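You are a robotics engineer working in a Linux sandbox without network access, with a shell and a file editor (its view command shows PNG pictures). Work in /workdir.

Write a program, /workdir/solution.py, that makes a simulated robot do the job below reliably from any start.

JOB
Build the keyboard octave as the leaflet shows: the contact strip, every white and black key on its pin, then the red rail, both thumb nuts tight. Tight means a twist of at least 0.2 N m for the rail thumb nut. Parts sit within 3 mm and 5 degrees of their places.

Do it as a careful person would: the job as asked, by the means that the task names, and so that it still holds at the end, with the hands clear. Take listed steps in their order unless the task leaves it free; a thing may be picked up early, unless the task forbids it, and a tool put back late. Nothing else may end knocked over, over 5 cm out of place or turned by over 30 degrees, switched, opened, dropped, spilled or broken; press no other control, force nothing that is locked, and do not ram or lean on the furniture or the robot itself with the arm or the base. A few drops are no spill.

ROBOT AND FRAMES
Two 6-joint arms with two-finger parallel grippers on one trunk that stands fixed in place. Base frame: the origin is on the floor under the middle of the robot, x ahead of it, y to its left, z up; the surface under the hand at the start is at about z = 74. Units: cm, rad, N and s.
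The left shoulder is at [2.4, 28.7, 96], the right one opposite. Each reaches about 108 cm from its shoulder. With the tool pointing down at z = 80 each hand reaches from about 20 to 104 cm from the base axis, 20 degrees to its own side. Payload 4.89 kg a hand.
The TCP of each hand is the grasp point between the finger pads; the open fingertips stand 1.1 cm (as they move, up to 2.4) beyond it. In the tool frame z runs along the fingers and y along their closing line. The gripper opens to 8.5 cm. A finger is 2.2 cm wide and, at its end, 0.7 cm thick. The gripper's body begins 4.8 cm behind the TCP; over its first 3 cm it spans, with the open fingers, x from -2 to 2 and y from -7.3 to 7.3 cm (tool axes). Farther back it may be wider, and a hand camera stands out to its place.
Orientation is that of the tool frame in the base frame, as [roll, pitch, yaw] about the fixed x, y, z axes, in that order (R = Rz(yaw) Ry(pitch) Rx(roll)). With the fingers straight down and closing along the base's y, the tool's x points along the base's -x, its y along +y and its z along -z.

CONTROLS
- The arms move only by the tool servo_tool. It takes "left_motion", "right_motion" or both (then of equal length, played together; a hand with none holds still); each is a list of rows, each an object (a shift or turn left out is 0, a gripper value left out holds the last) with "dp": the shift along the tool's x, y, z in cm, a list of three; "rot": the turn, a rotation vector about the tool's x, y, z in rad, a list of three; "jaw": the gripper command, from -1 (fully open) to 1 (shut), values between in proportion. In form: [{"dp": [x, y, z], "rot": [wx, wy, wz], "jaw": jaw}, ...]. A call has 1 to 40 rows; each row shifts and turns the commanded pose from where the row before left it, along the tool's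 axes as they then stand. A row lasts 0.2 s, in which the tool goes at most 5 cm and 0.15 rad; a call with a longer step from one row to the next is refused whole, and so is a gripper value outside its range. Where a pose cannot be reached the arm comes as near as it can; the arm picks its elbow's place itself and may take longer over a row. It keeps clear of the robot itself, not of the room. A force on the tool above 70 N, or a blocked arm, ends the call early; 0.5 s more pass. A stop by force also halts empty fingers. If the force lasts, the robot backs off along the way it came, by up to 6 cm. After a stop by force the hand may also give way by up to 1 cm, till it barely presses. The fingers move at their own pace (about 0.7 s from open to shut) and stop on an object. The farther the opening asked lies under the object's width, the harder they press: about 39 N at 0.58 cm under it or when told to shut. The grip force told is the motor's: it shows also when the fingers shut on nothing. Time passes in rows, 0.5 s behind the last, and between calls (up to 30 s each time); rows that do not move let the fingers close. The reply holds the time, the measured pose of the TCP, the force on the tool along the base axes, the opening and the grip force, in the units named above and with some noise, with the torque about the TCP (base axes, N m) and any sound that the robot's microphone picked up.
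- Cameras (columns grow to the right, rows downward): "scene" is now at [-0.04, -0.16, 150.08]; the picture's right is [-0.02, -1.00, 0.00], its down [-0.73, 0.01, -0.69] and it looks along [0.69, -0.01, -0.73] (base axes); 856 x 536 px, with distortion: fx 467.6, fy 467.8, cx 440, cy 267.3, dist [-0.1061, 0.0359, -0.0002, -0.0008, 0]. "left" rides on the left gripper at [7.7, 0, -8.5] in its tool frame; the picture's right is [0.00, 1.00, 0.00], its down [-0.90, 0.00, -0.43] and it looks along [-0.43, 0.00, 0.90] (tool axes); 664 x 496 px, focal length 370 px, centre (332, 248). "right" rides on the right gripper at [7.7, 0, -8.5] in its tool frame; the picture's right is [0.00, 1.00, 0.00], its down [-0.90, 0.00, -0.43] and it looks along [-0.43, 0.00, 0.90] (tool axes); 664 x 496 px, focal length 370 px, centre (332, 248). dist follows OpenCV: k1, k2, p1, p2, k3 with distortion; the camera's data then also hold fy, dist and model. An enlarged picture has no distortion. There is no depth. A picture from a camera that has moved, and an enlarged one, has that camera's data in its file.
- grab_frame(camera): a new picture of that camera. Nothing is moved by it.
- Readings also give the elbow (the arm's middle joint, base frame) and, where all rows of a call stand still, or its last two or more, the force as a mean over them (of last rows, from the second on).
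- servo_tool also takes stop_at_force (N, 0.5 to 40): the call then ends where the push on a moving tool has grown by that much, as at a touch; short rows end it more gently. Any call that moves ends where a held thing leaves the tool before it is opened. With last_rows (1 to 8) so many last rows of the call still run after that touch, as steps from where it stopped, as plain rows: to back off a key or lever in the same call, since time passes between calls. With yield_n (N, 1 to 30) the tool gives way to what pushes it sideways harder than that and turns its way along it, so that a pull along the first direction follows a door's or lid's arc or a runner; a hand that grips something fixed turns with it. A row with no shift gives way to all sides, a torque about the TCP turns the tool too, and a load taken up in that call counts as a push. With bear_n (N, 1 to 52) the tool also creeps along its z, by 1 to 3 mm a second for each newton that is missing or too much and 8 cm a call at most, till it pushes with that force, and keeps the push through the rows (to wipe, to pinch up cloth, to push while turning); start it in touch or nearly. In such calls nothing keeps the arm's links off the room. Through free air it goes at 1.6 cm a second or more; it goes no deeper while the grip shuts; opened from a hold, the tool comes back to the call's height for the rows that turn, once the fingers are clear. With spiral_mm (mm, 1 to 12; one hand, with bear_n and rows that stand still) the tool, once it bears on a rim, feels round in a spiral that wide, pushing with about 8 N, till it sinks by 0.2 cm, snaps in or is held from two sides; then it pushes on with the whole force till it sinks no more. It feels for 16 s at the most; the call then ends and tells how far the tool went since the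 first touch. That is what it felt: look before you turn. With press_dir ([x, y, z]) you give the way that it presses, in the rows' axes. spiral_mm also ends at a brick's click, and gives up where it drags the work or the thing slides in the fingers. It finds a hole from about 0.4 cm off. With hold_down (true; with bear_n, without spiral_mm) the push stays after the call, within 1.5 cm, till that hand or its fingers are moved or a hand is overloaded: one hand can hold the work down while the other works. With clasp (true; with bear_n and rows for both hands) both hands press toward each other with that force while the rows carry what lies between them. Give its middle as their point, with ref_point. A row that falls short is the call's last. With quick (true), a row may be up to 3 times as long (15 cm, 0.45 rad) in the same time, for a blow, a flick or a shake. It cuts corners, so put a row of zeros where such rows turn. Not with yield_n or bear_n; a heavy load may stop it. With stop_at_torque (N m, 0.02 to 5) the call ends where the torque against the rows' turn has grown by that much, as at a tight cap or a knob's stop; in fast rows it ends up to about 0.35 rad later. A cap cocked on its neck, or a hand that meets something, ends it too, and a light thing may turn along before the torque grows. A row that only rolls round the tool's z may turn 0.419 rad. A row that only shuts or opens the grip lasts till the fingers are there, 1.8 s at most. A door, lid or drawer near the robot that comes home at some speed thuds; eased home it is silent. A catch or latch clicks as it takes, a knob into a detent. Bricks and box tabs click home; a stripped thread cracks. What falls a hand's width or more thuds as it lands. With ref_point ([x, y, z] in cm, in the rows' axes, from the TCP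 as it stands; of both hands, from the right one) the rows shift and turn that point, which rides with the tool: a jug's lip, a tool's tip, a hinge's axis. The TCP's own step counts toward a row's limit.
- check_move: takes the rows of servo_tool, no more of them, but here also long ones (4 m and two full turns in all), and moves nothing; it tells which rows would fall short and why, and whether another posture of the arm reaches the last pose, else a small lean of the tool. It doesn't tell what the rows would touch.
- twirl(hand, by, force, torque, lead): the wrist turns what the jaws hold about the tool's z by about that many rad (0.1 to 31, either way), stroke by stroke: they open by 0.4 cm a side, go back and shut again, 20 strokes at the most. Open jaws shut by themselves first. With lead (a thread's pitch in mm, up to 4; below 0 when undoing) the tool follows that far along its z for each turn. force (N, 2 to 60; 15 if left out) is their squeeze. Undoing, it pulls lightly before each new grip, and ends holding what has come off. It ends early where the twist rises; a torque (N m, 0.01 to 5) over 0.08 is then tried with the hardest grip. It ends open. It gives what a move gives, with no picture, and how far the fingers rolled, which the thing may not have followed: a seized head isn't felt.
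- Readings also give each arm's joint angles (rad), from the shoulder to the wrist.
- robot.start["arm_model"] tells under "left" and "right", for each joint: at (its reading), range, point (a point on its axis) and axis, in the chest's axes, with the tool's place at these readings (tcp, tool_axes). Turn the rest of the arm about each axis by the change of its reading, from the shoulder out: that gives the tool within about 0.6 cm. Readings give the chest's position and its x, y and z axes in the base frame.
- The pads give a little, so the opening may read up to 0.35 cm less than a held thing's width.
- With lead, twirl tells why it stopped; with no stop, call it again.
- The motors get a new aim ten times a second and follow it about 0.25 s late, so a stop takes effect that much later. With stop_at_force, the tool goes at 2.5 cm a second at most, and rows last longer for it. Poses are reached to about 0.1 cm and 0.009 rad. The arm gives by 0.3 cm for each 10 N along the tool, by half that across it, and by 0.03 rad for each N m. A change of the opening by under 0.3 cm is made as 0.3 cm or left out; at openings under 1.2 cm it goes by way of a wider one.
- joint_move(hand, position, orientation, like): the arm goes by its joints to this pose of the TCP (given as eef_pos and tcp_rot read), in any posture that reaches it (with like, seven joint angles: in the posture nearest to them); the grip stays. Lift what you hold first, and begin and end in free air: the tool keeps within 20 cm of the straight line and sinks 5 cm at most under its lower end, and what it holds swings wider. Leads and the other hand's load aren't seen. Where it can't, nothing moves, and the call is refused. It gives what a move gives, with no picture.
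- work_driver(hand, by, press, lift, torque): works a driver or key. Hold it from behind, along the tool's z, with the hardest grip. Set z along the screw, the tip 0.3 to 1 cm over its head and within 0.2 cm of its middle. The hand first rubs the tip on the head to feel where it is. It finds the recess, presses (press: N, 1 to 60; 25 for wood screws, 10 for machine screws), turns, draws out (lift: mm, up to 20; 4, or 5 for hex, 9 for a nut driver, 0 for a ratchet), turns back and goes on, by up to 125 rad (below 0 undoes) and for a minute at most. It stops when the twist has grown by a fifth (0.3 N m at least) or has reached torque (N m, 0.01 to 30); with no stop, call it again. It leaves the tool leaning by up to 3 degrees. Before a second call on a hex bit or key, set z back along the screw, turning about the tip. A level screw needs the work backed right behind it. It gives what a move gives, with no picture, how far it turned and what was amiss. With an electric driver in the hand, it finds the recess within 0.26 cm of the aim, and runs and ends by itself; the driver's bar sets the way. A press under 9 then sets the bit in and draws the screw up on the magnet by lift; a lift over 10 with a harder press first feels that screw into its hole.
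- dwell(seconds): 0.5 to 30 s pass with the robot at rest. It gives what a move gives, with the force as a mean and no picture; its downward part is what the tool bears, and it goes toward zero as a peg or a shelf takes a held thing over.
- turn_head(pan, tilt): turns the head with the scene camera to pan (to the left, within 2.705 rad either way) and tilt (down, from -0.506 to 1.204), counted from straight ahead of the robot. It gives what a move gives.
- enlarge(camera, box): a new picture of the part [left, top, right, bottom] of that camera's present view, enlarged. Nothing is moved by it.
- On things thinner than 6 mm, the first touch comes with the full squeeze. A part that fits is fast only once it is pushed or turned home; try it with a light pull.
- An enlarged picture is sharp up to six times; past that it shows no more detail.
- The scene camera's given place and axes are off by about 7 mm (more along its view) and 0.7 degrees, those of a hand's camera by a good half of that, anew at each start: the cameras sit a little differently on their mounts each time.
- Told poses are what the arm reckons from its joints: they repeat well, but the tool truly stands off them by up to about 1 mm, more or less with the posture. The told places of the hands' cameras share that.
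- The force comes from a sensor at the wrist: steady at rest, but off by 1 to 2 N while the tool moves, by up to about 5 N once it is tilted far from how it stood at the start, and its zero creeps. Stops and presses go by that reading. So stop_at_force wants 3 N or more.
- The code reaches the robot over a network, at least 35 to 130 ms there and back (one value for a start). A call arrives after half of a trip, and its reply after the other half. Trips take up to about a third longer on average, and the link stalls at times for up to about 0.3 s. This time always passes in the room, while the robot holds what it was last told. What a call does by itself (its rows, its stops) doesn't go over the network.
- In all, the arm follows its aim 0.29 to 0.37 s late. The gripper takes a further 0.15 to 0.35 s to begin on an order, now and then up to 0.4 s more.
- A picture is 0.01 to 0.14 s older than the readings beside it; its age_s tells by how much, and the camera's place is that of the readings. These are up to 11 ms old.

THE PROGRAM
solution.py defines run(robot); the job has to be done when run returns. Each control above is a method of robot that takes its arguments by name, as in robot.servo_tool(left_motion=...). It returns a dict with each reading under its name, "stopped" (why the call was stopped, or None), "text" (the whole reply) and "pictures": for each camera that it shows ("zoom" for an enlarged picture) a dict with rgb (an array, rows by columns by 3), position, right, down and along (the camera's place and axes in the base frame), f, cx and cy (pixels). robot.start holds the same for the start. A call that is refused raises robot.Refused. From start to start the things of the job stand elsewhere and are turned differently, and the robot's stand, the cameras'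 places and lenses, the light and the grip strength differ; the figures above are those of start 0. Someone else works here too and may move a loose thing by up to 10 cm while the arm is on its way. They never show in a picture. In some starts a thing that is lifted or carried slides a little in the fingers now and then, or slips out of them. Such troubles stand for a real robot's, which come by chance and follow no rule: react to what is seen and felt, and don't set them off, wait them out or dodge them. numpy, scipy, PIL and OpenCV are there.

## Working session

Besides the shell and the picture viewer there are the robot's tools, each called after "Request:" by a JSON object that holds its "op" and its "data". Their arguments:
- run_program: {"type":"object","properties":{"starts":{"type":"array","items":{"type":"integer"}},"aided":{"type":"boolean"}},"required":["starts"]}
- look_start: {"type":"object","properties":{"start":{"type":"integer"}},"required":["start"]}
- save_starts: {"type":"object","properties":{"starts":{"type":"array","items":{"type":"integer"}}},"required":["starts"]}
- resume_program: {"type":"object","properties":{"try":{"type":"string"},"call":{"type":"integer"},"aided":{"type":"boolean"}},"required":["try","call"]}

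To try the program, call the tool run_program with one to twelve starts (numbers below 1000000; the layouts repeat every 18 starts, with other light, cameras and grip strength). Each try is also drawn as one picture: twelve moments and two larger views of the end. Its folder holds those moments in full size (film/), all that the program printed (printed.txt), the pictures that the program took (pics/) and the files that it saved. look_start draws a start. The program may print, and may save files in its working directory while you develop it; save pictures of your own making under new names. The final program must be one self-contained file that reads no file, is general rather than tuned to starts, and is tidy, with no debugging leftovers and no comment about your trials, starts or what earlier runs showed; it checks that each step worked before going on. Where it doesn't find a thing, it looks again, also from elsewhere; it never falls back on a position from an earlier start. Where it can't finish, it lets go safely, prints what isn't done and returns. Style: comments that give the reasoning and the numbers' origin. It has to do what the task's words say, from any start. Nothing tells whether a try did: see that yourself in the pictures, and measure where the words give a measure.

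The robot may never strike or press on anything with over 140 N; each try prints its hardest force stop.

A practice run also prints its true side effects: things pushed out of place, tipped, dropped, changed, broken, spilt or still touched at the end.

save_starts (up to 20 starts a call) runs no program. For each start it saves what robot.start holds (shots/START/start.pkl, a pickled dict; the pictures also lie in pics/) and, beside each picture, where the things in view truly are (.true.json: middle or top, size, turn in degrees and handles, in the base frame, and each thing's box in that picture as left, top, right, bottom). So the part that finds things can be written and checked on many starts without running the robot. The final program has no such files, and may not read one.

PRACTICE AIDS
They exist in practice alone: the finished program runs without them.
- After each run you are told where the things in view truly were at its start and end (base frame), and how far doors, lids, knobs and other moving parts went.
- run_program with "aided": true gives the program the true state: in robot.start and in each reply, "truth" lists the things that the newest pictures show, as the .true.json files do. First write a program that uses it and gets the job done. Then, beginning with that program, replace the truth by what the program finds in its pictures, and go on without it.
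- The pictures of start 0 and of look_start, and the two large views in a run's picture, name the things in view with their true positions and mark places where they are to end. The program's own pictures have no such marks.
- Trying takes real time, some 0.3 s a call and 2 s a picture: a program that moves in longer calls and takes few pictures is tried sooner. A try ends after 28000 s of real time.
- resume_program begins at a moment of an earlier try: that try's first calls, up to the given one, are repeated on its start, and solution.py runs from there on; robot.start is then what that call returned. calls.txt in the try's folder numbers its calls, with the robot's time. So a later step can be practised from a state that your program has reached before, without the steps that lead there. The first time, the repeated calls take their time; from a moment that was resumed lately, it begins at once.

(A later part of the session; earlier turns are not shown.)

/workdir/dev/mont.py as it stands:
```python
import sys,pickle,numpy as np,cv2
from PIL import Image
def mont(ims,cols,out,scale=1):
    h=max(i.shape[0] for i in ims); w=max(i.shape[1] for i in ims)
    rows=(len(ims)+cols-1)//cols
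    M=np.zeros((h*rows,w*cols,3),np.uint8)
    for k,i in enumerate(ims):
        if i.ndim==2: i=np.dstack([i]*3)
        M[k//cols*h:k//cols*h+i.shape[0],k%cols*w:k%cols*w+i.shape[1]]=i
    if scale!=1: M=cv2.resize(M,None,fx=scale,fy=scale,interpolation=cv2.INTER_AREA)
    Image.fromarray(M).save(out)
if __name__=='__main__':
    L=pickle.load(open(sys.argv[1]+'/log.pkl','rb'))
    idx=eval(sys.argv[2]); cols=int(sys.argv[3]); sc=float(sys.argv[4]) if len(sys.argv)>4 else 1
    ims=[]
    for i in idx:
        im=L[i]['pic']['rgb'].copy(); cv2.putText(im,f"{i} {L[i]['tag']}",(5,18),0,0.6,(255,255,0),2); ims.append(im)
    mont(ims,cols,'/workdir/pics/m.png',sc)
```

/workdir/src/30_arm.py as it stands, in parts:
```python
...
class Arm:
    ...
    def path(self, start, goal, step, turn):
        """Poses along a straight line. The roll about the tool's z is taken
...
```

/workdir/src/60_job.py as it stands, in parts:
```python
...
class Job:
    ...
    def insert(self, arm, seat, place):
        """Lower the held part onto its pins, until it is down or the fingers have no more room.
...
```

Request:
{"op": "run_program", "data": {"starts": [1003,1004,1005,1006,1007,1008,1009,1010,1011,1012,1013,1014], "aided": false}}

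```text
start 1003: the program ran to its end; ended at 1233 s after 569 calls; force stops 0; side effects: none; picture: runs/020_start1003/film.png
truly, at the start (base frame, cm): contact strip middle [85.0, 34.5, 76.6], turned -90.0 degrees; red hinge rail middle [91.0, 34.5, 76.5], turned -90.0 degrees; right notched white key middle [72.0, 42.5, 76.0], turned -87.0 degrees; twice notched white key middle [72.0, -13.5, 76.0], turned -92.0 degrees; left notched white key middle [62.5, 26.3, 76.0], turned -108.0 degrees; right notched white key middle [72.0, -19.0, 76.0], turned -88.0 degrees; twice notched white key middle [72.0, 37.0, 76.0], turned -92.0 degrees; twice notched white key middle [60.0, 7.8, 75.8], turned -122.0 degrees; left notched white key middle [70.9, 50.3, 74.9], turned 87.0 degrees; loose black key middle [59.9, -19.5, 75.4], turned -16.0 degrees; loose black key middle [94.2, -7.0, 76.5], turned -172.0 degrees; loose black key middle [78.5, -32.2, 75.4], turned -93.0 degrees; loose black key middle [90.7, -34.8, 75.4], turned -88.0 degrees; loose black key middle [94.8, -26.3, 76.5], turned 1.0 degrees; rail thumb nut middle [69.0, -25.5, 75.7], turned -90.0 degrees; rail thumb nut middle [76.0, -25.5, 75.7], turned -90.0 degrees
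truly, at the end (base frame, cm): contact strip middle [82.8, 8.9, 76.2], turned -90.0 degrees; red hinge rail middle [87.6, 8.9, 79.0], turned 90.0 degrees; right notched white key middle [81.1, 16.1, 77.6], turned -90.0 degrees; twice notched white key middle [81.0, 4.2, 77.6], turned -90.0 degrees; left notched white key middle [81.1, 11.2, 77.6], turned -90.0 degrees; right notched white key middle [81.1, 9.0, 77.6], turned -90.0 degrees; twice notched white key middle [81.1, 13.6, 77.6], turned -90.0 degrees; twice notched white key middle [81.1, 6.5, 77.6], turned -90.0 degrees; left notched white key middle [81.1, 1.8, 77.6], turned -90.0 degrees; loose black key middle [83.5, 5.4, 78.1], turned -90.0 degrees; loose black key middle [83.6, 3.1, 78.1], turned -90.0 degrees; loose black key middle [83.6, 7.8, 78.1], turned -91.0 degrees; loose black key middle [83.6, 12.4, 78.1], turned -90.0 degrees; loose black key middle [83.5, 14.8, 78.1], turned -91.0 degrees; rail thumb nut middle [87.6, 18.9, 80.1], turned -97.0 degrees; rail thumb nut middle [87.5, -1.1, 80.1], turned -88.0 degrees
Setback: a white key is not where it was
Setback: the right arm did not arrive: stopped in row 6 (right hand): the held thing left the tool; the commanded pose is now the measured one
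The left thumb nut is tight at 0.32 N m.
The right thumb nut is tight at 0.38 N m.
The octave is built and both nuts are tight.

start 1004: the program ran to its end; ended at 1375 s after 625 calls; force stops 0; side effects: none; picture: runs/020_start1004/film.png
truly, at the start (base frame, cm): contact strip middle [90.0, 24.5, 76.6], turned -90.0 degrees; red hinge rail middle [96.0, 24.5, 76.5], turned -90.0 degrees; right notched white key middle [77.0, 32.5, 76.0], turned -87.0 degrees; twice notched white key middle [77.0, -23.5, 76.0], turned -92.0 degrees; left notched white key middle [65.8, 3.4, 75.8], turned 63.0 degrees; right notched white key middle [77.0, -29.0, 76.0], turned -88.0 degrees; twice notched white key middle [77.0, 27.0, 76.0], turned -92.0 degrees; twice notched white key middle [68.0, -12.6, 76.0], turned 116.0 degrees; left notched white key middle [77.0, 21.5, 76.0], turned -88.0 degrees; loose black key middle [103.2, -29.4, 76.2], turned 66.0 degrees; loose black key middle [93.5, -22.0, 76.5], turned -92.0 degrees; loose black key middle [103.1, -9.1, 74.6], turned 158.0 degrees; loose black key middle [89.2, -43.8, 75.4], turned 118.0 degrees; loose black key middle [91.4, -30.5, 76.5], turned 158.0 degrees; rail thumb nut middle [74.0, -35.5, 75.7], turned -90.0 degrees; rail thumb nut middle [81.0, -35.5, 75.7], turned -90.0 degrees
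truly, at the end (base frame, cm): contact strip middle [87.7, -0.9, 76.2], turned 90.0 degrees; red hinge rail middle [92.4, -0.8, 79.0], turned -90.0 degrees; right notched white key middle [86.0, 6.1, 77.6], turned -90.0 degrees; twice notched white key middle [86.0, -3.3, 77.6], turned -90.0 degrees; left notched white key middle [86.0, -8.1, 77.6], turned -90.0 degrees; right notched white key middle [85.9, -0.9, 77.6], turned -90.0 degrees; twice notched white key middle [85.9, 3.7, 77.6], turned -90.0 degrees; twice notched white key middle [86.0, -5.7, 77.6], turned -90.0 degrees; left notched white key middle [85.9, 1.3, 77.6], turned -90.0 degrees; loose black key middle [88.3, 2.6, 78.1], turned -90.0 degrees; loose black key middle [88.4, -6.9, 78.1], turned -90.0 degrees; loose black key middle [88.4, 4.8, 78.1], turned -89.0 degrees; loose black key middle [88.4, -2.2, 78.1], turned -90.0 degrees; loose black key middle [88.4, -4.4, 78.1], turned -90.0 degrees; rail thumb nut middle [92.4, 9.1, 80.1], turned -91.0 degrees; rail thumb nut middle [92.5, -10.9, 80.1], turned -96.0 degrees
The left thumb nut is tight at 0.41 N m.
The right thumb nut is tight at 0.32 N m.
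The octave is built and both nuts are tight.

start 1005: the program ran to its end; ended at 1458 s after 654 calls; force stops 0; side effects: none; picture: runs/020_start1005/film.png
truly, at the start (base frame, cm): contact strip middle [85.0, 34.5, 76.6], turned -90.0 degrees; red hinge rail middle [91.0, 34.5, 76.5], turned -90.0 degrees; right notched white key middle [72.0, 42.5, 76.0], turned -87.0 degrees; twice notched white key middle [72.0, -13.5, 76.0], turned -92.0 degrees; left notched white key middle [97.0, 37.5, 75.6], turned -171.0 degrees; right notched white key middle [72.0, -19.0, 76.0], turned -88.0 degrees; twice notched white key middle [72.0, 37.0, 76.0], turned -92.0 degrees; twice notched white key middle [60.2, 4.3, 75.8], turned -121.0 degrees; left notched white key middle [72.0, 31.5, 76.0], turned -88.0 degrees; loose black key middle [97.3, -28.3, 75.4], turned 2.0 degrees; loose black key middle [98.2, -5.4, 74.6], turned 2.0 degrees; loose black key middle [61.2, -14.5, 75.4], turned -180.0 degrees; loose black key middle [89.1, -5.4, 76.5], turned -83.0 degrees; loose black key middle [90.3, -33.7, 75.4], turned 117.0 degrees; rail thumb nut middle [69.0, -25.5, 75.7], turned -90.0 degrees; rail thumb nut middle [76.0, -25.5, 75.7], turned -90.0 degrees
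truly, at the end (base frame, cm): contact strip middle [82.7, 8.9, 76.2], turned -90.0 degrees; red hinge rail middle [87.4, 8.9, 79.0], turned -90.0 degrees; right notched white key middle [80.9, 16.1, 77.6], turned -90.0 degrees; twice notched white key middle [80.9, 6.6, 77.6], turned -90.0 degrees; left notched white key middle [80.9, 1.8, 77.6], turned -90.0 degrees; right notched white key middle [80.9, 8.9, 77.6], turned -90.0 degrees; twice notched white key middle [80.9, 13.7, 77.6], turned -90.0 degrees; twice notched white key middle [80.8, 4.2, 77.6], turned -90.0 degrees; left notched white key middle [80.8, 11.2, 77.6], turned -90.0 degrees; loose black key middle [83.4, 5.4, 78.1], turned -90.0 degrees; loose black key middle [83.3, 14.9, 78.1], turned -90.0 degrees; loose black key middle [83.4, 3.0, 78.1], turned -90.0 degrees; loose black key middle [83.3, 12.5, 78.1], turned -90.0 degrees; loose black key middle [83.4, 7.8, 78.1], turned -90.0 degrees; rail thumb nut middle [87.4, 18.9, 80.1], turned -100.0 degrees; rail thumb nut middle [87.4, -1.1, 80.1], turned -112.0 degrees
Setback: a white key is not where it was
Setback: the fingers missed a white key
Setback: the fingers missed a white key
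Setback: the fingers missed a white key
Setback: the fingers missed a white key
The left thumb nut is tight at 0.39 N m.
The right thumb nut is tight at 0.42 N m.
The octave is built and both nuts are tight.

start 1006: the program ran to its end; ended at 1058 s after 502 calls; force stops 0; side effects: none; picture: runs/020_start1006/film.png
truly, at the start (base frame, cm): contact strip middle [85.0, 34.5, 76.6], turned -90.0 degrees; red hinge rail middle [91.0, 34.5, 76.5], turned -90.0 degrees; right notched white key middle [72.0, 42.5, 76.0], turned -87.0 degrees; twice notched white key middle [72.0, -13.5, 76.0], turned -92.0 degrees; left notched white key middle [62.2, 21.7, 76.0], turned -82.0 degrees; right notched white key middle [72.0, -19.0, 76.0], turned -88.0 degrees; twice notched white key middle [72.0, 37.0, 76.0], turned -92.0 degrees; twice notched white key middle [63.8, -1.8, 76.0], turned 21.0 degrees; left notched white key middle [72.0, 31.5, 76.0], turned -88.0 degrees; loose black key middle [88.5, -7.5, 76.5], turned -88.0 degrees; loose black key middle [70.7, -1.7, 76.5], turned -6.0 degrees; loose black key middle [91.5, -31.9, 76.1], turned 61.0 degrees; loose black key middle [68.2, -32.7, 75.4], turned 77.0 degrees; loose black key middle [97.3, -21.5, 76.3], turned 73.0 degrees; rail thumb nut middle [69.0, -25.5, 75.7], turned -90.0 degrees; rail thumb nut middle [76.0, -25.5, 75.7], turned -90.0 degrees
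truly, at the end (base frame, cm): contact strip middle [82.7, 8.9, 76.2], turned -90.0 degrees; red hinge rail middle [87.4, 8.9, 79.0], turned -91.0 degrees; right notched white key middle [81.0, 16.0, 77.6], turned -90.0 degrees; twice notched white key middle [81.0, 6.5, 77.6], turned -90.0 degrees; left notched white key middle [81.0, 11.2, 77.6], turned -90.0 degrees; right notched white key middle [81.0, 8.9, 77.6], turned -90.0 degrees; twice notched white key middle [81.0, 13.6, 77.6], turned -90.0 degrees; twice notched white key middle [81.0, 4.1, 77.6], turned -90.0 degrees; left notched white key middle [80.9, 1.8, 77.6], turned -90.0 degrees; loose black key middle [83.3, 5.3, 78.1], turned -90.0 degrees; loose black key middle [83.4, 2.9, 78.1], turned -90.0 degrees; loose black key middle [83.4, 7.8, 78.1], turned -90.0 degrees; loose black key middle [83.5, 12.4, 78.1], turned -90.0 degrees; loose black key middle [83.4, 14.8, 78.1], turned -90.0 degrees; rail thumb nut middle [87.5, 18.9, 80.1], turned -81.0 degrees; rail thumb nut middle [87.4, -1.1, 80.1], turned -84.0 degrees
The left thumb nut is tight at 0.32 N m.
The right thumb nut is tight at 0.35 N m.
The octave is built and both nuts are tight.

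start 1007: the program ran to its end; ended at 1095 s after 545 calls; force stops 0; side effects: none; picture: runs/020_start1007/film.png
truly, at the start (base frame, cm): contact strip middle [90.0, 34.5, 76.6], turned -90.0 degrees; red hinge rail middle [96.0, 34.5, 76.5], turned -90.0 degrees; right notched white key middle [77.0, 42.5, 76.0], turned -87.0 degrees; twice notched white key middle [77.0, -13.5, 76.0], turned -92.0 degrees; left notched white key middle [77.0, 26.0, 76.0], turned -93.0 degrees; right notched white key middle [77.0, -19.0, 76.0], turned -88.0 degrees; twice notched white key middle [77.0, 37.0, 76.0], turned -92.0 degrees; twice notched white key middle [65.5, 11.2, 74.9], turned 178.0 degrees; left notched white key middle [77.0, 31.5, 76.0], turned -88.0 degrees; loose black key middle [97.8, -2.7, 76.5], turned -8.0 degrees; loose black key middle [93.5, -12.0, 76.5], turned -92.0 degrees; loose black key middle [87.7, -6.9, 76.5], turned 117.0 degrees; loose black key middle [93.0, -23.6, 76.5], turned 162.0 degrees; loose black key middle [98.3, -29.2, 76.5], turned -166.0 degrees; rail thumb nut middle [74.0, -25.5, 75.7], turned -90.0 degrees; rail thumb nut middle [81.0, -25.5, 75.7], turned -90.0 degrees
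truly, at the end (base frame, cm): contact strip middle [87.7, 8.9, 76.2], turned -90.0 degrees; red hinge rail middle [92.5, 8.9, 79.0], turned 89.0 degrees; right notched white key middle [86.0, 16.0, 77.6], turned -90.0 degrees; twice notched white key middle [86.0, 4.2, 77.6], turned -91.0 degrees; left notched white key middle [86.0, 11.3, 77.6], turned -90.0 degrees; right notched white key middle [86.0, 9.0, 77.6], turned -90.0 degrees; twice notched white key middle [86.0, 6.6, 77.6], turned -91.0 degrees; twice notched white key middle [86.0, 13.6, 77.6], turned -90.0 degrees; left notched white key middle [86.0, 1.9, 77.6], turned -90.0 degrees; loose black key middle [88.4, 3.1, 78.1], turned -90.0 degrees; loose black key middle [88.4, 5.4, 78.1], turned -90.0 degrees; loose black key middle [88.5, 12.5, 78.1], turned -90.0 degrees; loose black key middle [88.5, 7.7, 78.1], turned -90.0 degrees; loose black key middle [88.6, 14.8, 78.1], turned -90.0 degrees; rail thumb nut middle [92.6, 18.9, 80.1], turned -99.0 degrees; rail thumb nut middle [92.5, -1.1, 80.1], turned -96.0 degrees
The left thumb nut is tight at 0.36 N m.
The right thumb nut is tight at 0.35 N m.
The octave is built and both nuts are tight.

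start 1008: the program ran to its end; ended at 1148 s after 574 calls; force stops 0; side effects: none; picture: runs/020_start1008/film.png
truly, at the start (base frame, cm): contact strip middle [85.0, 24.5, 76.6], turned -90.0 degrees; red hinge rail middle [91.0, 24.5, 76.5], turned -90.0 degrees; right notched white key middle [72.0, 32.5, 76.0], turned -87.0 degrees; twice notched white key middle [72.0, -23.5, 76.0], turned -92.0 degrees; left notched white key middle [61.3, 0.1, 75.9], turned 72.0 degrees; right notched white key middle [72.0, -29.0, 76.0], turned -88.0 degrees; twice notched white key middle [72.0, 27.0, 76.0], turned -92.0 degrees; twice notched white key middle [67.5, -12.2, 76.0], turned 177.0 degrees; left notched white key middle [63.8, 9.7, 76.0], turned -89.0 degrees; loose black key middle [96.1, -35.0, 76.5], turned -86.0 degrees; loose black key middle [79.1, -44.3, 75.4], turned 49.0 degrees; loose black key middle [59.8, -27.7, 75.4], turned -174.0 degrees; loose black key middle [90.1, -20.1, 76.5], turned 26.0 degrees; loose black key middle [94.5, -42.5, 76.2], turned 33.0 degrees; rail thumb nut middle [69.0, -35.5, 75.7], turned -90.0 degrees; rail thumb nut middle [76.0, -35.5, 75.7], turned -90.0 degrees
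truly, at the end (base frame, cm): contact strip middle [82.6, -1.1, 76.2], turned -90.0 degrees; red hinge rail middle [87.3, -1.1, 79.0], turned 90.0 degrees; right notched white key middle [80.9, 6.0, 77.6], turned -90.0 degrees; twice notched white key middle [80.8, -3.3, 77.6], turned -90.0 degrees; left notched white key middle [80.9, 1.3, 77.6], turned -90.0 degrees; right notched white key middle [80.9, -1.0, 77.6], turned -90.0 degrees; twice notched white key middle [80.8, 3.7, 77.6], turned -90.0 degrees; twice notched white key middle [80.8, -5.8, 77.6], turned -90.0 degrees; left notched white key middle [80.8, -8.1, 77.6], turned -90.0 degrees; loose black key middle [83.3, -2.2, 78.1], turned -90.0 degrees; loose black key middle [83.3, 2.5, 78.1], turned -90.0 degrees; loose black key middle [83.3, -4.5, 78.1], turned -90.0 degrees; loose black key middle [83.3, -6.9, 78.1], turned -90.0 degrees; loose black key middle [83.3, 4.8, 78.1], turned -91.0 degrees; rail thumb nut middle [87.4, 9.0, 80.1], turned -99.0 degrees; rail thumb nut middle [87.3, -11.0, 80.1], turned -112.0 degrees
Setback: the right arm did not arrive: stopped in row 13 (right hand): the held thing left the tool; the commanded pose is now the measured one
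Setback: the black key A sharp has slid too far in the fingers
Setback: the black key G sharp has slid too far in the fingers
The left thumb nut is tight at 0.39 N m.
The right thumb nut is tight at 0.32 N m.
The octave is built and both nuts are tight.

start 1009: the program ran to its end; ended at 1057 s after 515 calls; force stops 0; side effects: none; picture: runs/020_start1009/film.png
truly, at the start (base frame, cm): contact strip middle [85.0, 39.5, 76.6], turned -90.0 degrees; red hinge rail middle [91.0, 39.5, 76.5], turned -90.0 degrees; right notched white key middle [72.0, 47.5, 76.0], turned -87.0 degrees; twice notched white key middle [72.0, -8.5, 76.0], turned -92.0 degrees; left notched white key middle [72.0, 31.0, 76.0], turned -93.0 degrees; right notched white key middle [72.0, -14.0, 76.0], turned -88.0 degrees; twice notched white key middle [72.0, 42.0, 76.0], turned -92.0 degrees; twice notched white key middle [57.8, 5.1, 75.0], turned 78.0 degrees; left notched white key middle [72.0, 36.5, 76.0], turned -88.0 degrees; loose black key middle [75.4, -1.7, 76.5], turned -68.0 degrees; loose black key middle [91.5, -4.0, 76.5], turned 135.0 degrees; loose black key middle [87.5, -25.1, 76.6], turned 11.0 degrees; loose black key middle [94.0, -22.1, 76.5], turned -164.0 degrees; loose black key middle [76.8, -28.2, 75.4], turned -71.0 degrees; rail thumb nut middle [69.0, -20.5, 75.7], turned -90.0 degrees; rail thumb nut middle [76.0, -20.5, 75.7], turned -90.0 degrees
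truly, at the end (base frame, cm): contact strip middle [82.8, 13.9, 76.2], turned -90.0 degrees; red hinge rail middle [87.6, 14.0, 79.0], turned 90.0 degrees; right notched white key middle [81.1, 21.0, 77.6], turned -90.0 degrees; twice notched white key middle [81.0, 9.2, 77.6], turned -90.0 degrees; left notched white key middle [81.1, 16.2, 77.6], turned -90.0 degrees; right notched white key middle [81.1, 14.0, 77.6], turned -90.0 degrees; twice notched white key middle [81.1, 18.6, 77.6], turned -90.0 degrees; twice notched white key middle [81.1, 11.5, 77.6], turned -90.0 degrees; left notched white key middle [81.1, 6.8, 77.6], turned -90.0 degrees; loose black key middle [83.6, 8.0, 78.1], turned -90.0 degrees; loose black key middle [83.5, 19.8, 78.1], turned -90.0 degrees; loose black key middle [83.5, 12.8, 78.1], turned -90.0 degrees; loose black key middle [83.5, 10.4, 78.1], turned -90.0 degrees; loose black key middle [83.5, 17.4, 78.1], turned -90.0 degrees; rail thumb nut middle [87.6, 23.9, 80.1], turned -93.0 degrees; rail thumb nut middle [87.6, 3.9, 80.1], turned -106.0 degrees
The left thumb nut is tight at 0.31 N m.
The right thumb nut is tight at 0.31 N m.
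The octave is built and both nuts are tight.

start 1010: the program ran to its end; ended at 1137 s after 529 calls; force stops 0; side effects: none; picture: runs/020_start1010/film.png
truly, at the start (base frame, cm): contact strip middle [85.0, 29.5, 76.6], turned -90.0 degrees; red hinge rail middle [91.0, 29.5, 76.5], turned -90.0 degrees; right notched white key middle [72.0, 37.5, 76.0], turned -87.0 degrees; twice notched white key middle [59.2, -3.6, 75.7], turned 113.0 degrees; left notched white key middle [75.9, 46.8, 74.9], turned 91.0 degrees; right notched white key middle [72.0, -24.0, 76.0], turned -88.0 degrees; twice notched white key middle [72.0, 32.0, 76.0], turned -92.0 degrees; twice notched white key middle [72.0, -13.0, 76.0], turned -87.0 degrees; left notched white key middle [72.0, 26.5, 76.0], turned -88.0 degrees; loose black key middle [89.4, -17.2, 76.5], turned 61.0 degrees; loose black key middle [94.6, -3.5, 76.5], turned -47.0 degrees; loose black key middle [86.9, -27.7, 76.5], turned -32.0 degrees; loose black key middle [90.3, -38.6, 74.6], turned -24.0 degrees; loose black key middle [77.4, -40.0, 75.4], turned 70.0 degrees; rail thumb nut middle [69.0, -30.5, 75.7], turned -90.0 degrees; rail thumb nut middle [76.0, -30.5, 75.7], turned -90.0 degrees
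truly, at the end (base frame, cm): contact strip middle [82.6, 4.0, 76.2], turned 90.0 degrees; red hinge rail middle [87.5, 3.8, 79.0], turned -91.0 degrees; right notched white key middle [81.1, 11.0, 77.6], turned -90.0 degrees; twice notched white key middle [81.0, 1.5, 77.6], turned -90.0 degrees; left notched white key middle [81.0, -3.2, 77.6], turned -90.0 degrees; right notched white key middle [81.0, 3.9, 77.6], turned -90.0 degrees; twice notched white key middle [81.0, 8.6, 77.6], turned -90.0 degrees; twice notched white key middle [80.9, -0.9, 77.6], turned -90.0 degrees; left notched white key middle [81.0, 6.2, 77.6], turned -90.0 degrees; loose black key middle [83.4, 0.3, 78.1], turned -90.0 degrees; loose black key middle [83.5, -2.0, 78.1], turned -90.0 degrees; loose black key middle [83.4, 2.7, 78.1], turned -91.0 degrees; loose black key middle [83.5, 9.8, 78.1], turned -90.0 degrees; loose black key middle [83.5, 7.4, 78.1], turned -90.0 degrees; rail thumb nut middle [87.5, 13.9, 80.1], turned -95.0 degrees; rail thumb nut middle [87.4, -6.1, 80.1], turned -97.0 degrees
Setback: the left arm did not arrive: stopped in row 3 (left hand): the held thing left the tool; the commanded pose is now the measured one
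The left thumb nut is tight at 0.37 N m.
The right thumb nut is tight at 0.42 N m.
The octave is built and both nuts are tight.

start 1011: the program ran to its end; ended at 1200 s after 563 calls; force stops 0; side effects: none; picture: runs/020_start1011/film.png
truly, at the start (base frame, cm): contact strip middle [85.0, 29.5, 76.6], turned -90.0 degrees; red hinge rail middle [91.0, 29.5, 76.5], turned -90.0 degrees; right notched white key middle [72.0, 37.5, 76.0], turned -87.0 degrees; twice notched white key middle [72.0, -18.5, 76.0], turned -92.0 degrees; left notched white key middle [59.8, 10.9, 75.7], turned -118.0 degrees; right notched white key middle [72.0, -24.0, 76.0], turned -88.0 degrees; twice notched white key middle [72.0, 32.0, 76.0], turned -92.0 degrees; twice notched white key middle [72.0, -13.0, 76.0], turned -87.0 degrees; left notched white key middle [72.0, 26.5, 76.0], turned -88.0 degrees; loose black key middle [66.0, -5.9, 76.5], turned 129.0 degrees; loose black key middle [90.2, -20.9, 76.5], turned -41.0 degrees; loose black key middle [98.3, -22.6, 74.6], turned 4.0 degrees; loose black key middle [95.1, -34.2, 76.5], turned -118.0 degrees; loose black key middle [88.4, -40.8, 74.6], turned 1.0 degrees; rail thumb nut middle [69.0, -30.5, 75.7], turned -90.0 degrees; rail thumb nut middle [76.0, -30.5, 75.7], turned -90.0 degrees
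truly, at the end (base frame, cm): contact strip middle [82.8, 3.9, 76.2], turned -90.0 degrees; red hinge rail middle [87.6, 3.8, 79.0], turned -90.0 degrees; right notched white key middle [81.1, 11.0, 77.6], turned -90.0 degrees; twice notched white key middle [81.0, 1.6, 77.6], turned -90.0 degrees; left notched white key middle [81.0, 6.2, 77.6], turned -90.0 degrees; right notched white key middle [81.0, 3.9, 77.6], turned -90.0 degrees; twice notched white key middle [81.0, 8.6, 77.6], turned -90.0 degrees; twice notched white key middle [80.9, -0.8, 77.6], turned -90.0 degrees; left notched white key middle [81.0, -3.2, 77.6], turned -90.0 degrees; loose black key middle [83.5, -2.0, 78.1], turned -90.0 degrees; loose black key middle [83.5, 0.4, 78.1], turned -90.0 degrees; loose black key middle [83.4, 9.8, 78.1], turned -90.0 degrees; loose black key middle [83.5, 2.8, 78.1], turned -90.0 degrees; loose black key middle [83.5, 7.4, 78.1], turned -90.0 degrees; rail thumb nut middle [87.5, 13.9, 80.1], turned -103.0 degrees; rail thumb nut middle [87.5, -6.1, 80.1], turned -94.0 degrees
The left thumb nut is tight at 0.44 N m.
The right thumb nut is tight at 0.33 N m.
The octave is built and both nuts are tight.

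start 1012: the program ran to its end; ended at 1129 s after 533 calls; force stops 0; side effects: none; picture: runs/020_start1012/film.png
truly, at the start (base frame, cm): contact strip middle [85.0, 24.5, 76.6], turned -90.0 degrees; red hinge rail middle [91.0, 24.5, 76.5], turned -90.0 degrees; right notched white key middle [72.0, 32.5, 76.0], turned -87.0 degrees; twice notched white key middle [72.0, -23.5, 76.0], turned -92.0 degrees; left notched white key middle [72.0, 16.0, 76.0], turned -93.0 degrees; right notched white key middle [72.0, -29.0, 76.0], turned -88.0 degrees; twice notched white key middle [72.0, 27.0, 76.0], turned -92.0 degrees; twice notched white key middle [59.0, -23.7, 74.9], turned -167.0 degrees; left notched white key middle [60.2, 4.3, 75.8], turned 68.0 degrees; loose black key middle [95.3, -10.9, 76.5], turned 15.0 degrees; loose black key middle [75.7, -17.7, 76.5], turned -58.0 degrees; loose black key middle [90.4, -43.1, 76.1], turned 140.0 degrees; loose black key middle [76.9, -45.4, 75.4], turned -168.0 degrees; loose black key middle [98.0, -29.1, 76.1], turned -146.0 degrees; rail thumb nut middle [69.0, -35.5, 75.7], turned -90.0 degrees; rail thumb nut middle [76.0, -35.5, 75.7], turned -90.0 degrees
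truly, at the end (base frame, cm): contact strip middle [82.6, -1.1, 76.2], turned -90.0 degrees; red hinge rail middle [87.5, -1.1, 79.0], turned 90.0 degrees; right notched white key middle [81.0, 5.9, 77.6], turned -90.0 degrees; twice notched white key middle [80.9, -5.8, 77.6], turned -90.0 degrees; left notched white key middle [80.9, 1.2, 77.6], turned -90.0 degrees; right notched white key middle [81.0, -1.1, 77.6], turned -90.0 degrees; twice notched white key middle [80.9, 3.6, 77.6], turned -90.0 degrees; twice notched white key middle [81.0, -3.5, 77.6], turned -90.0 degrees; left notched white key middle [81.0, -8.2, 77.6], turned -90.0 degrees; loose black key middle [83.4, -6.9, 78.1], turned -90.0 degrees; loose black key middle [83.5, -4.7, 78.1], turned -90.0 degrees; loose black key middle [83.4, -2.3, 78.1], turned -89.0 degrees; loose black key middle [83.4, 4.8, 78.1], turned -90.0 degrees; loose black key middle [83.4, 2.4, 78.1], turned -90.0 degrees; rail thumb nut middle [87.5, 8.9, 80.1], turned -87.0 degrees; rail thumb nut middle [87.5, -11.1, 80.1], turned -89.0 degrees
Setback: the right arm did not arrive: stopped in row 1 (right hand): the held thing left the tool; the commanded pose is now the measured one
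The left thumb nut is tight at 0.34 N m.
The right thumb nut is tight at 0.36 N m.
The octave is built and both nuts are tight.

start 1013: the program ran to its end; ended at 1298 s after 607 calls; force stops 0; side effects: none; picture: runs/020_start1013/film.png
truly, at the start (base frame, cm): contact strip middle [90.0, 34.5, 76.6], turned -90.0 degrees; red hinge rail middle [96.0, 34.5, 76.5], turned -90.0 degrees; right notched white key middle [77.0, 42.5, 76.0], turned -87.0 degrees; twice notched white key middle [77.0, -13.5, 76.0], turned -92.0 degrees; left notched white key middle [79.4, 26.4, 76.0], turned -105.0 degrees; right notched white key middle [77.0, -19.0, 76.0], turned -88.0 degrees; twice notched white key middle [77.0, 37.0, 76.0], turned -92.0 degrees; twice notched white key middle [70.0, -3.0, 76.0], turned -17.0 degrees; left notched white key middle [65.7, 8.1, 75.8], turned 87.0 degrees; loose black key middle [97.5, -9.0, 76.5], turned 95.0 degrees; loose black key middle [73.0, -33.2, 75.4], turned -70.0 degrees; loose black key middle [104.2, -20.6, 75.4], turned -170.0 degrees; loose black key middle [86.7, -31.9, 75.4], turned 84.0 degrees; loose black key middle [93.5, -18.2, 76.5], turned 35.0 degrees; rail thumb nut middle [74.0, -25.5, 75.7], turned -90.0 degrees; rail thumb nut middle [81.0, -25.5, 75.7], turned -90.0 degrees
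truly, at the end (base frame, cm): contact strip middle [87.6, 8.9, 76.2], turned 90.0 degrees; red hinge rail middle [92.4, 9.0, 79.0], turned 90.0 degrees; right notched white key middle [85.9, 16.1, 77.6], turned -90.0 degrees; twice notched white key middle [85.9, 6.6, 77.6], turned -90.0 degrees; left notched white key middle [85.9, 11.3, 77.6], turned -90.0 degrees; right notched white key middle [86.0, 9.0, 77.6], turned -90.0 degrees; twice notched white key middle [86.0, 13.7, 77.6], turned -90.0 degrees; twice notched white key middle [85.9, 4.2, 77.6], turned -90.0 degrees; left notched white key middle [86.0, 1.9, 77.6], turned -90.0 degrees; loose black key middle [88.4, 7.8, 78.1], turned -90.0 degrees; loose black key middle [88.3, 5.4, 78.1], turned -90.0 degrees; loose black key middle [88.3, 12.5, 78.1], turned -90.0 degrees; loose black key middle [88.4, 14.9, 78.1], turned -90.0 degrees; loose black key middle [88.3, 3.1, 78.1], turned -90.0 degrees; rail thumb nut middle [92.4, 19.0, 80.1], turned -88.0 degrees; rail thumb nut middle [92.4, -1.0, 80.1], turned -92.0 degrees
Setback: a contact strip is not where it was
The left thumb nut is tight at 0.31 N m.
The right thumb nut is tight at 0.33 N m.
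The octave is built and both nuts are tight.

start 1014: the program ran to its end; ended at 1070 s after 521 calls; force stops 0; side effects: none; picture: runs/020_start1014/film.png
truly, at the start (base frame, cm): contact strip middle [85.0, 19.5, 76.6], turned -90.0 degrees; red hinge rail middle [91.0, 19.5, 76.5], turned -90.0 degrees; right notched white key middle [72.0, 27.5, 76.0], turned -87.0 degrees; twice notched white key middle [72.0, -28.5, 76.0], turned -92.0 degrees; left notched white key middle [59.3, 6.7, 75.7], turned -62.0 degrees; right notched white key middle [72.0, -34.0, 76.0], turned -88.0 degrees; twice notched white key middle [72.0, 22.0, 76.0], turned -92.0 degrees; twice notched white key middle [63.1, -17.6, 76.0], turned -155.0 degrees; left notched white key middle [66.9, 34.9, 74.9], turned 86.0 degrees; loose black key middle [88.5, -22.5, 76.5], turned -88.0 degrees; loose black key middle [97.5, -41.8, 76.3], turned -114.0 degrees; loose black key middle [97.3, -31.9, 76.3], turned 116.0 degrees; loose black key middle [80.0, -49.4, 75.4], turned 99.0 degrees; loose black key middle [87.6, -35.1, 76.5], turned 153.0 degrees; rail thumb nut middle [69.0, -40.5, 75.7], turned -90.0 degrees; rail thumb nut middle [76.0, -40.5, 75.7], turned -90.0 degrees
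truly, at the end (base frame, cm): contact strip middle [82.8, -6.0, 76.2], turned -91.0 degrees; red hinge rail middle [87.6, -6.2, 79.0], turned 90.0 degrees; right notched white key middle [81.1, 1.0, 77.6], turned -90.0 degrees; twice notched white key middle [81.0, -10.8, 77.6], turned -90.0 degrees; left notched white key middle [81.1, -3.8, 77.6], turned -90.0 degrees; right notched white key middle [81.1, -6.1, 77.6], turned -90.0 degrees; twice notched white key middle [81.1, -1.4, 77.6], turned -90.0 degrees; twice notched white key middle [81.1, -8.5, 77.6], turned -90.0 degrees; left notched white key middle [81.0, -13.2, 77.6], turned -90.0 degrees; loose black key middle [83.5, -11.9, 78.1], turned -90.0 degrees; loose black key middle [83.5, -7.3, 78.1], turned -90.0 degrees; loose black key middle [83.6, -0.2, 78.1], turned -91.0 degrees; loose black key middle [83.5, -2.5, 78.1], turned -91.0 degrees; loose black key middle [83.5, -9.6, 78.1], turned -90.0 degrees; rail thumb nut middle [87.6, 3.9, 80.1], turned -80.0 degrees; rail thumb nut middle [87.5, -16.1, 80.1], turned -103.0 degrees
Setback: a contact strip is not where it was
The left thumb nut is tight at 0.50 N m.
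The right thumb nut is tight at 0.43 N m.
The octave is built and both nuts are tight.
```

```bash
cd /workdir; md5sum solution.py; ls runs/020_start1005 runs/020_start1005/film; cat runs/020_start1005/printed.txt; ls runs/020_start1005/pics | wc -l; ls runs/020_start1005/pics | grep -v json | tr '\n' ' ' | cut -c1-2500; echo; awk '{printf "%s:%s:%s ", $1,$2,substr($4,1,4)}' runs/020_start1005/calls.txt | cut -c1-7000 | tr ' ' '\n' | sed -n 95,330p | tr '\n' ' '
```

```text
10552796792862f7db7c4c1f6e2f6c7d  solution.py
runs/020_start1005:
calls.txt
film
film.png
pics
printed.txt
solution.py

runs/020_start1005/film:
00_0s.png
01_36s.png
02_81s.png
03_142s.png
04_228s.png
05_326s.png
06_512s.png
07_710s.png
08_930s.png
09_1104s.png
10_1290s.png
11_1458s.png
Setback: a white key is not where it was
Setback: the fingers missed a white key
Setback: the fingers missed a white key
Setback: the fingers missed a white key
Setback: the fingers missed a white key
The left thumb nut is tight at 0.39 N m.
The right thumb nut is tight at 0.42 N m.
The octave is built and both nuts are tight.
354
000_left.png 000_right.png 000_scene.png 002_scene.png 005_zoom.png 006_zoom.png 009_left.png 016_left.png 018_left.png 021_left.png 023_left.png 027_right.png 030_right.png 032_right.png 035_right.png 038_zoom.png 040_right.png 043_right.png 046_right.png 048_right.png 051_right.png 053_right.png 056_right.png 058_right.png 061_right.png 063_right.png 066_right.png 068_right.png 071_right.png 073_right.png 076_right.png 078_right.png 081_right.png 083_right.png 087_left.png 089_left.png 092_left.png 094_left.png 097_left.png 099_left.png 101_left.png 103_left.png 106_left.png 108_left.png 111_left.png 113_left.png 116_left.png 118_left.png 121_left.png 126_left.png 127_zoom.png 131_left.png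 132_zoom.png 140_left.png 145_left.png 146_zoom.png 150_left.png 151_zoom.png 160_right.png 165_right.png 166_zoom.png 169_right.png 170_zoom.png 179_left.png 186_zoom.png 188_left.png 190_left.png 193_left.png 198_left.png 199_zoom.png 202_left.png 203_zoom.png 212_right.png 218_right.png 219_zoom.png 222_right.png 223_zoom.png 231_left.png 237_left.png 238_zoom.png 241_left.png 242_zoom.png 250_left.png 255_left.png 256_zoom.png 259_left.png 260_zoom.png 268_zoom.png 270_left.png 279_zoom.png 281_left.png 283_left.png 285_zoom.png 287_left.png 296_zoom.png 298_left.png 300_left.png 302_zoom.png 305_left.png 313_zoom.png 315_left.png 317_left.png 320_zoom.png 322_left.png 329_zoom.png 331_left.png 333_left.png 336_zoom.png 338_left.png 348_right.png 351_right.png 353_zoom.png 355_right.png 361_left.png 374_right.png 376_right.png 378_right.png 384_right.png 385_zoom.png 388_right.png 389_zoom.png 396_right.png 401_right.png 402_zoom.png 405_right.png 406_zoom.png 414_right.png 419_right.png 420_zoom.png 423_right.png 424_zoom.png 432_right.png 437_right.png 438_zoom.png 441_right.png 442_zoom.png 449_zoom.png 451_right.png 461_right.png 463_right.png 465_zoom.png 467_right.png 469_right.png 471_right.png 477_right.png 478_zoom.png 481_right.png 482_zoom.png 489_zoom.png 492_right.png 498_left.png 510_right.png 512_right.png 516_left.png 521_left.png 522_zoom.png 525_left.png 526_zoom.png 533_left.png 538_left.png 539_zoom.png 542_left.png 543_zoom.png 552_right.png 557_right.png 558_zoom.png 562_right.png 563_zoom.png 571_left.png 576_left.png 577_zoom.png 581_left.png 582_zoom.png 584_left.png 585_zoom.png 589_left.png 590_zoom.png 

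95:230.5:grab 96:245.6:serv 97:245.8:grab 98:249.6:serv 99:251.0:serv 100:252.4:serv 101:256.4:serv 102:256.7:grab 103:256.8:enla 104:258.7:serv 105:262.3:serv 106:262.5:grab 107:262.6:enla 108:264.9:serv 109:266.1:serv 110:267.4:serv 111:270.2:serv 112:271.4:serv 113:275.7:serv 114:275.9:grab 115:279.7:serv 116:281.5:serv 117:282.9:serv 118:285.9:serv 119:286.1:grab 120:286.4:enla 121:288.2:serv 122:292.6:serv 123:292.7:grab 124:292.9:enla 125:294.7:serv 126:295.9:serv 127:297.3:serv 128:300.6:serv 129:301.7:serv 130:305.6:serv 131:308.8:serv 132:308.9:grab 133:312.8:serv 134:314.1:serv 135:315.5:serv 136:318.1:serv 137:318.4:grab 138:318.6:enla 139:320.4:serv 140:324.2:serv 141:324.4:grab 142:324.6:enla 143:326.2:serv 144:327.4:serv 145:328.7:serv 146:331.9:serv 147:333.1:serv 148:337.4:serv 149:340.2:serv 150:340.4:grab 151:341.6:dwel 152:343.0:serv 153:344.3:serv 154:345.5:dwel 155:348.3:serv 156:348.4:enla 157:352.9:serv 158:353.1:grab 159:355.6:serv 160:355.7:grab 161:368.8:serv 162:368.9:grab 163:372.8:serv 164:374.4:serv 165:375.8:serv 166:379.5:serv 167:379.6:grab 168:379.8:enla 169:381.8:serv 170:386.2:serv 171:386.5:grab 172:386.7:enla 173:388.6:serv 174:389.8:serv 175:391.1:serv 176:394.4:serv 177:395.6:serv 178:399.3:serv 179:402.3:serv 180:402.5:grab 181:406.3:serv 182:407.6:serv 183:409.0:serv 184:412.0:serv 185:412.3:grab 186:412.4:enla 187:414.4:serv 188:417.4:serv 189:417.5:grab 190:417.7:enla 191:419.5:serv 192:420.7:serv 193:422.1:serv 194:425.3:serv 195:426.5:serv 196:430.8:serv 197:433.5:serv 198:433.6:grab 199:437.5:serv 200:438.9:serv 201:440.2:serv 202:444.1:serv 203:444.4:grab 204:444.6:enla 205:446.6:serv 206:450.5:serv 207:450.7:grab 208:450.9:enla 209:453.1:serv 210:454.3:serv 211:456.0:serv 212:459.3:serv 213:460.5:serv 214:465.4:serv 215:465.5:grab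 216:469.3:serv 217:470.7:serv 218:472.1:serv 219:476.2:serv 220:476.4:grab 221:476.6:enla 222:478.6:serv 223:482.6:serv 224:482.7:grab 225:482.9:enla 226:484.7:serv 227:485.9:serv 228:487.3:serv 229:490.5:serv 230:491.6:serv 231:497.5:serv 232:497.6:enla 233:501.9:serv 234:502.1:grab 235:505.9:serv 236:507.3:serv 237:508.4:dwel 238:509.8:serv 239:511.2:serv 240:512.3:dwel 241:516.0:serv 242:516.3:enla 243:521.3:serv 244:521.4:grab 245:523.3:serv 246:523.5:grab 247:533.9:serv 248:534.0:enla 249:538.1:serv 250:538.2:grab 251:541.9:serv 252:543.2:serv 253:544.4:dwel 254:545.8:serv 255:547.1:serv 256:548.3:dwel 257:551.9:serv 258:552.1:enla 259:556.6:serv 260:556.8:grab 261:558.7:serv 262:558.9:grab 263:569.6:serv 264:569.7:enla 265:573.9:serv 266:574.1:grab 267:577.9:serv 268:579.3:serv 269:580.4:dwel 270:581.8:serv 271:583.2:serv 272:584.3:dwel 273:587.9:serv 274:588.1:enla 275:593.2:serv 276:593.4:grab 277:595.2:serv 278:595.4:grab 279:606.9:serv 280:607.0:enla 281:611.1:serv 282:611.3:grab 283:615.1:serv 284:616.5:serv 285:617.7:dwel 286:618.9:serv 287:620.0:dwel 288:623.6:serv 289:623.8:enla 290:629.5:serv 291:629.6:grab 292:632.3:serv 293:632.5:grab 294:639.7:serv 295:640.0:enla 296:644.4:serv 297:644.6:grab 298:648.5:serv 299:649.8:serv 300:651.2:serv 301:657.1:serv 302:661.3:serv 303:662.6:serv 304:664.2:serv 305:668.3:serv 306:672.1:serv 307:672.3:grab 308:674.5:serv 309:674.6:grab 310:681.8:serv 311:681.9:enla 312:692.1:serv 313:692.2:grab 314:695.9:serv 315:697.4:serv 316:698.8:serv 317:701.0:serv 318:704.9:serv 319:705.1:grab 320:708.9:serv 321:710.3:serv 322:711.9:serv 323:713.6:serv 324:716.8:serv 325:719.0:serv 326:723.3:serv 327:724.7:serv 328:726.2:serv 329:730.2:serv 330:733.9:serv 
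```

View /workdir/runs/020_start1005/film.png

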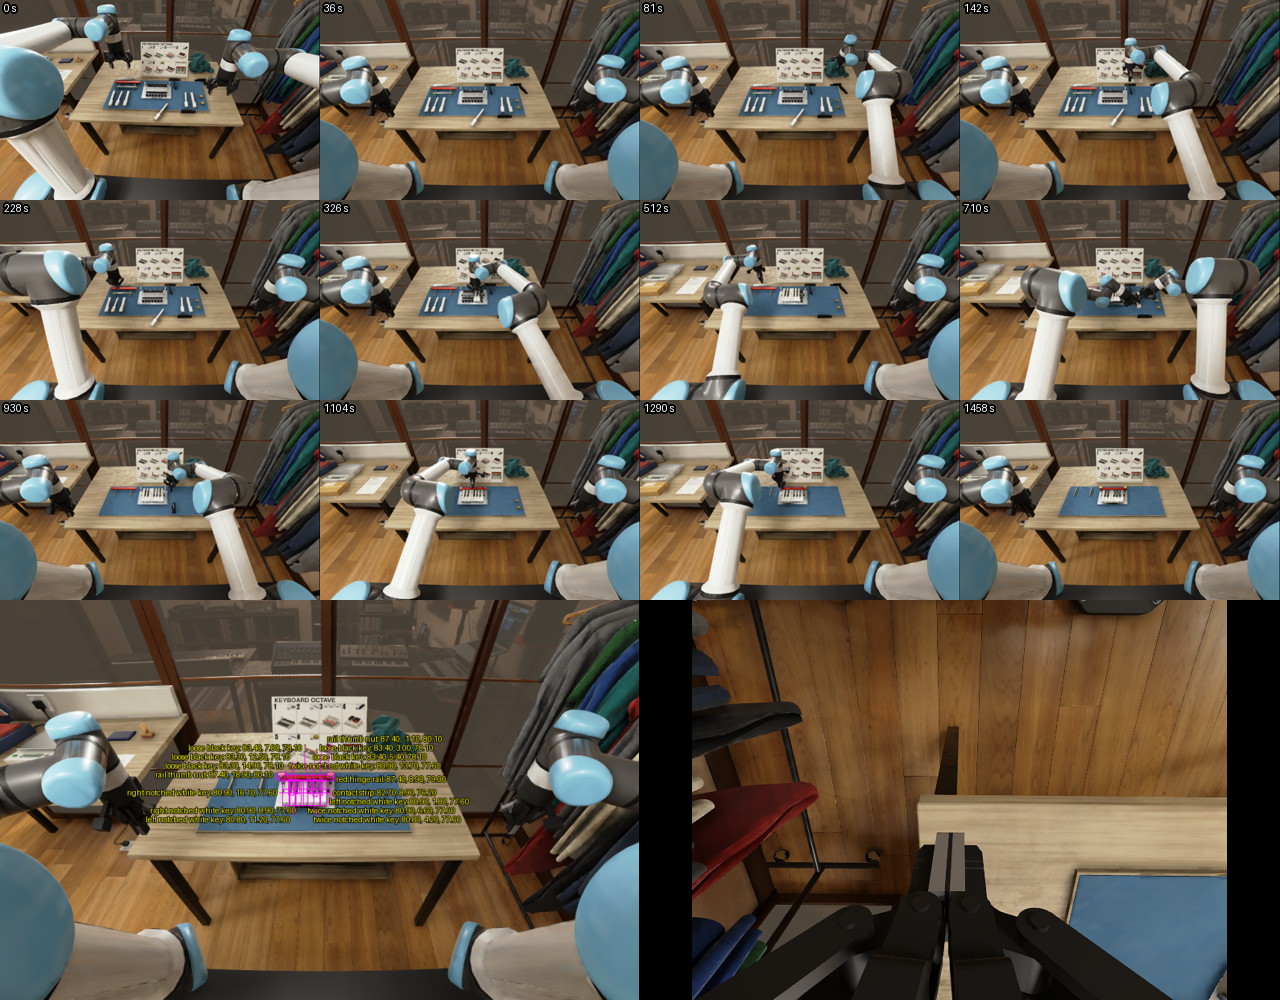

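```bash
cd /workdir; export OMP_NUM_THREADS=1; python - <<'EOF'
import sys; sys.path.insert(0,'dev')
import cv2,numpy as np
from mont import mont
ims=[]
for n in (270,281,287,298,305,315,322,331,338):
    im=cv2.imread(f'runs/020_start1005/pics/{n}_left.png')[...,::-1].copy()
    im=(255*(im/255.)**.75).astype(np.uint8); im=cv2.resize(im,None,fx=.75,fy=.75,interpolation=cv2.INTER_AREA)
    cv2.putText(im,str(n),(5,20),0,.7,(255,255,0),2); ims.append(im)
mont(ims,3,'/workdir/pics/miss1005.png')
EOF
grep -n "take white key2 \[ *9[67]\|missed" -A2 runs/017_start33/trace.txt | cut -c1-230 | head -30
```

```text
83:[225 399] take white key2 [97.15 37.5  75.54] h-83 r-31 p-4 l x-0.7 z1.35 lean0.30 fl0 sl-0.48 pl0.60 w1.66
84-[229 408]   took: refit [ 0.07  0.02 -0.    0.04 -0.06 -0.17] open 1.83 off [-0.02  0.03 -0.21  0.   -0.08  0.38] true left notched [97.3, 37.5, 75.6] yaw-169.0 tilt27
85-[230 410] put_down left
```

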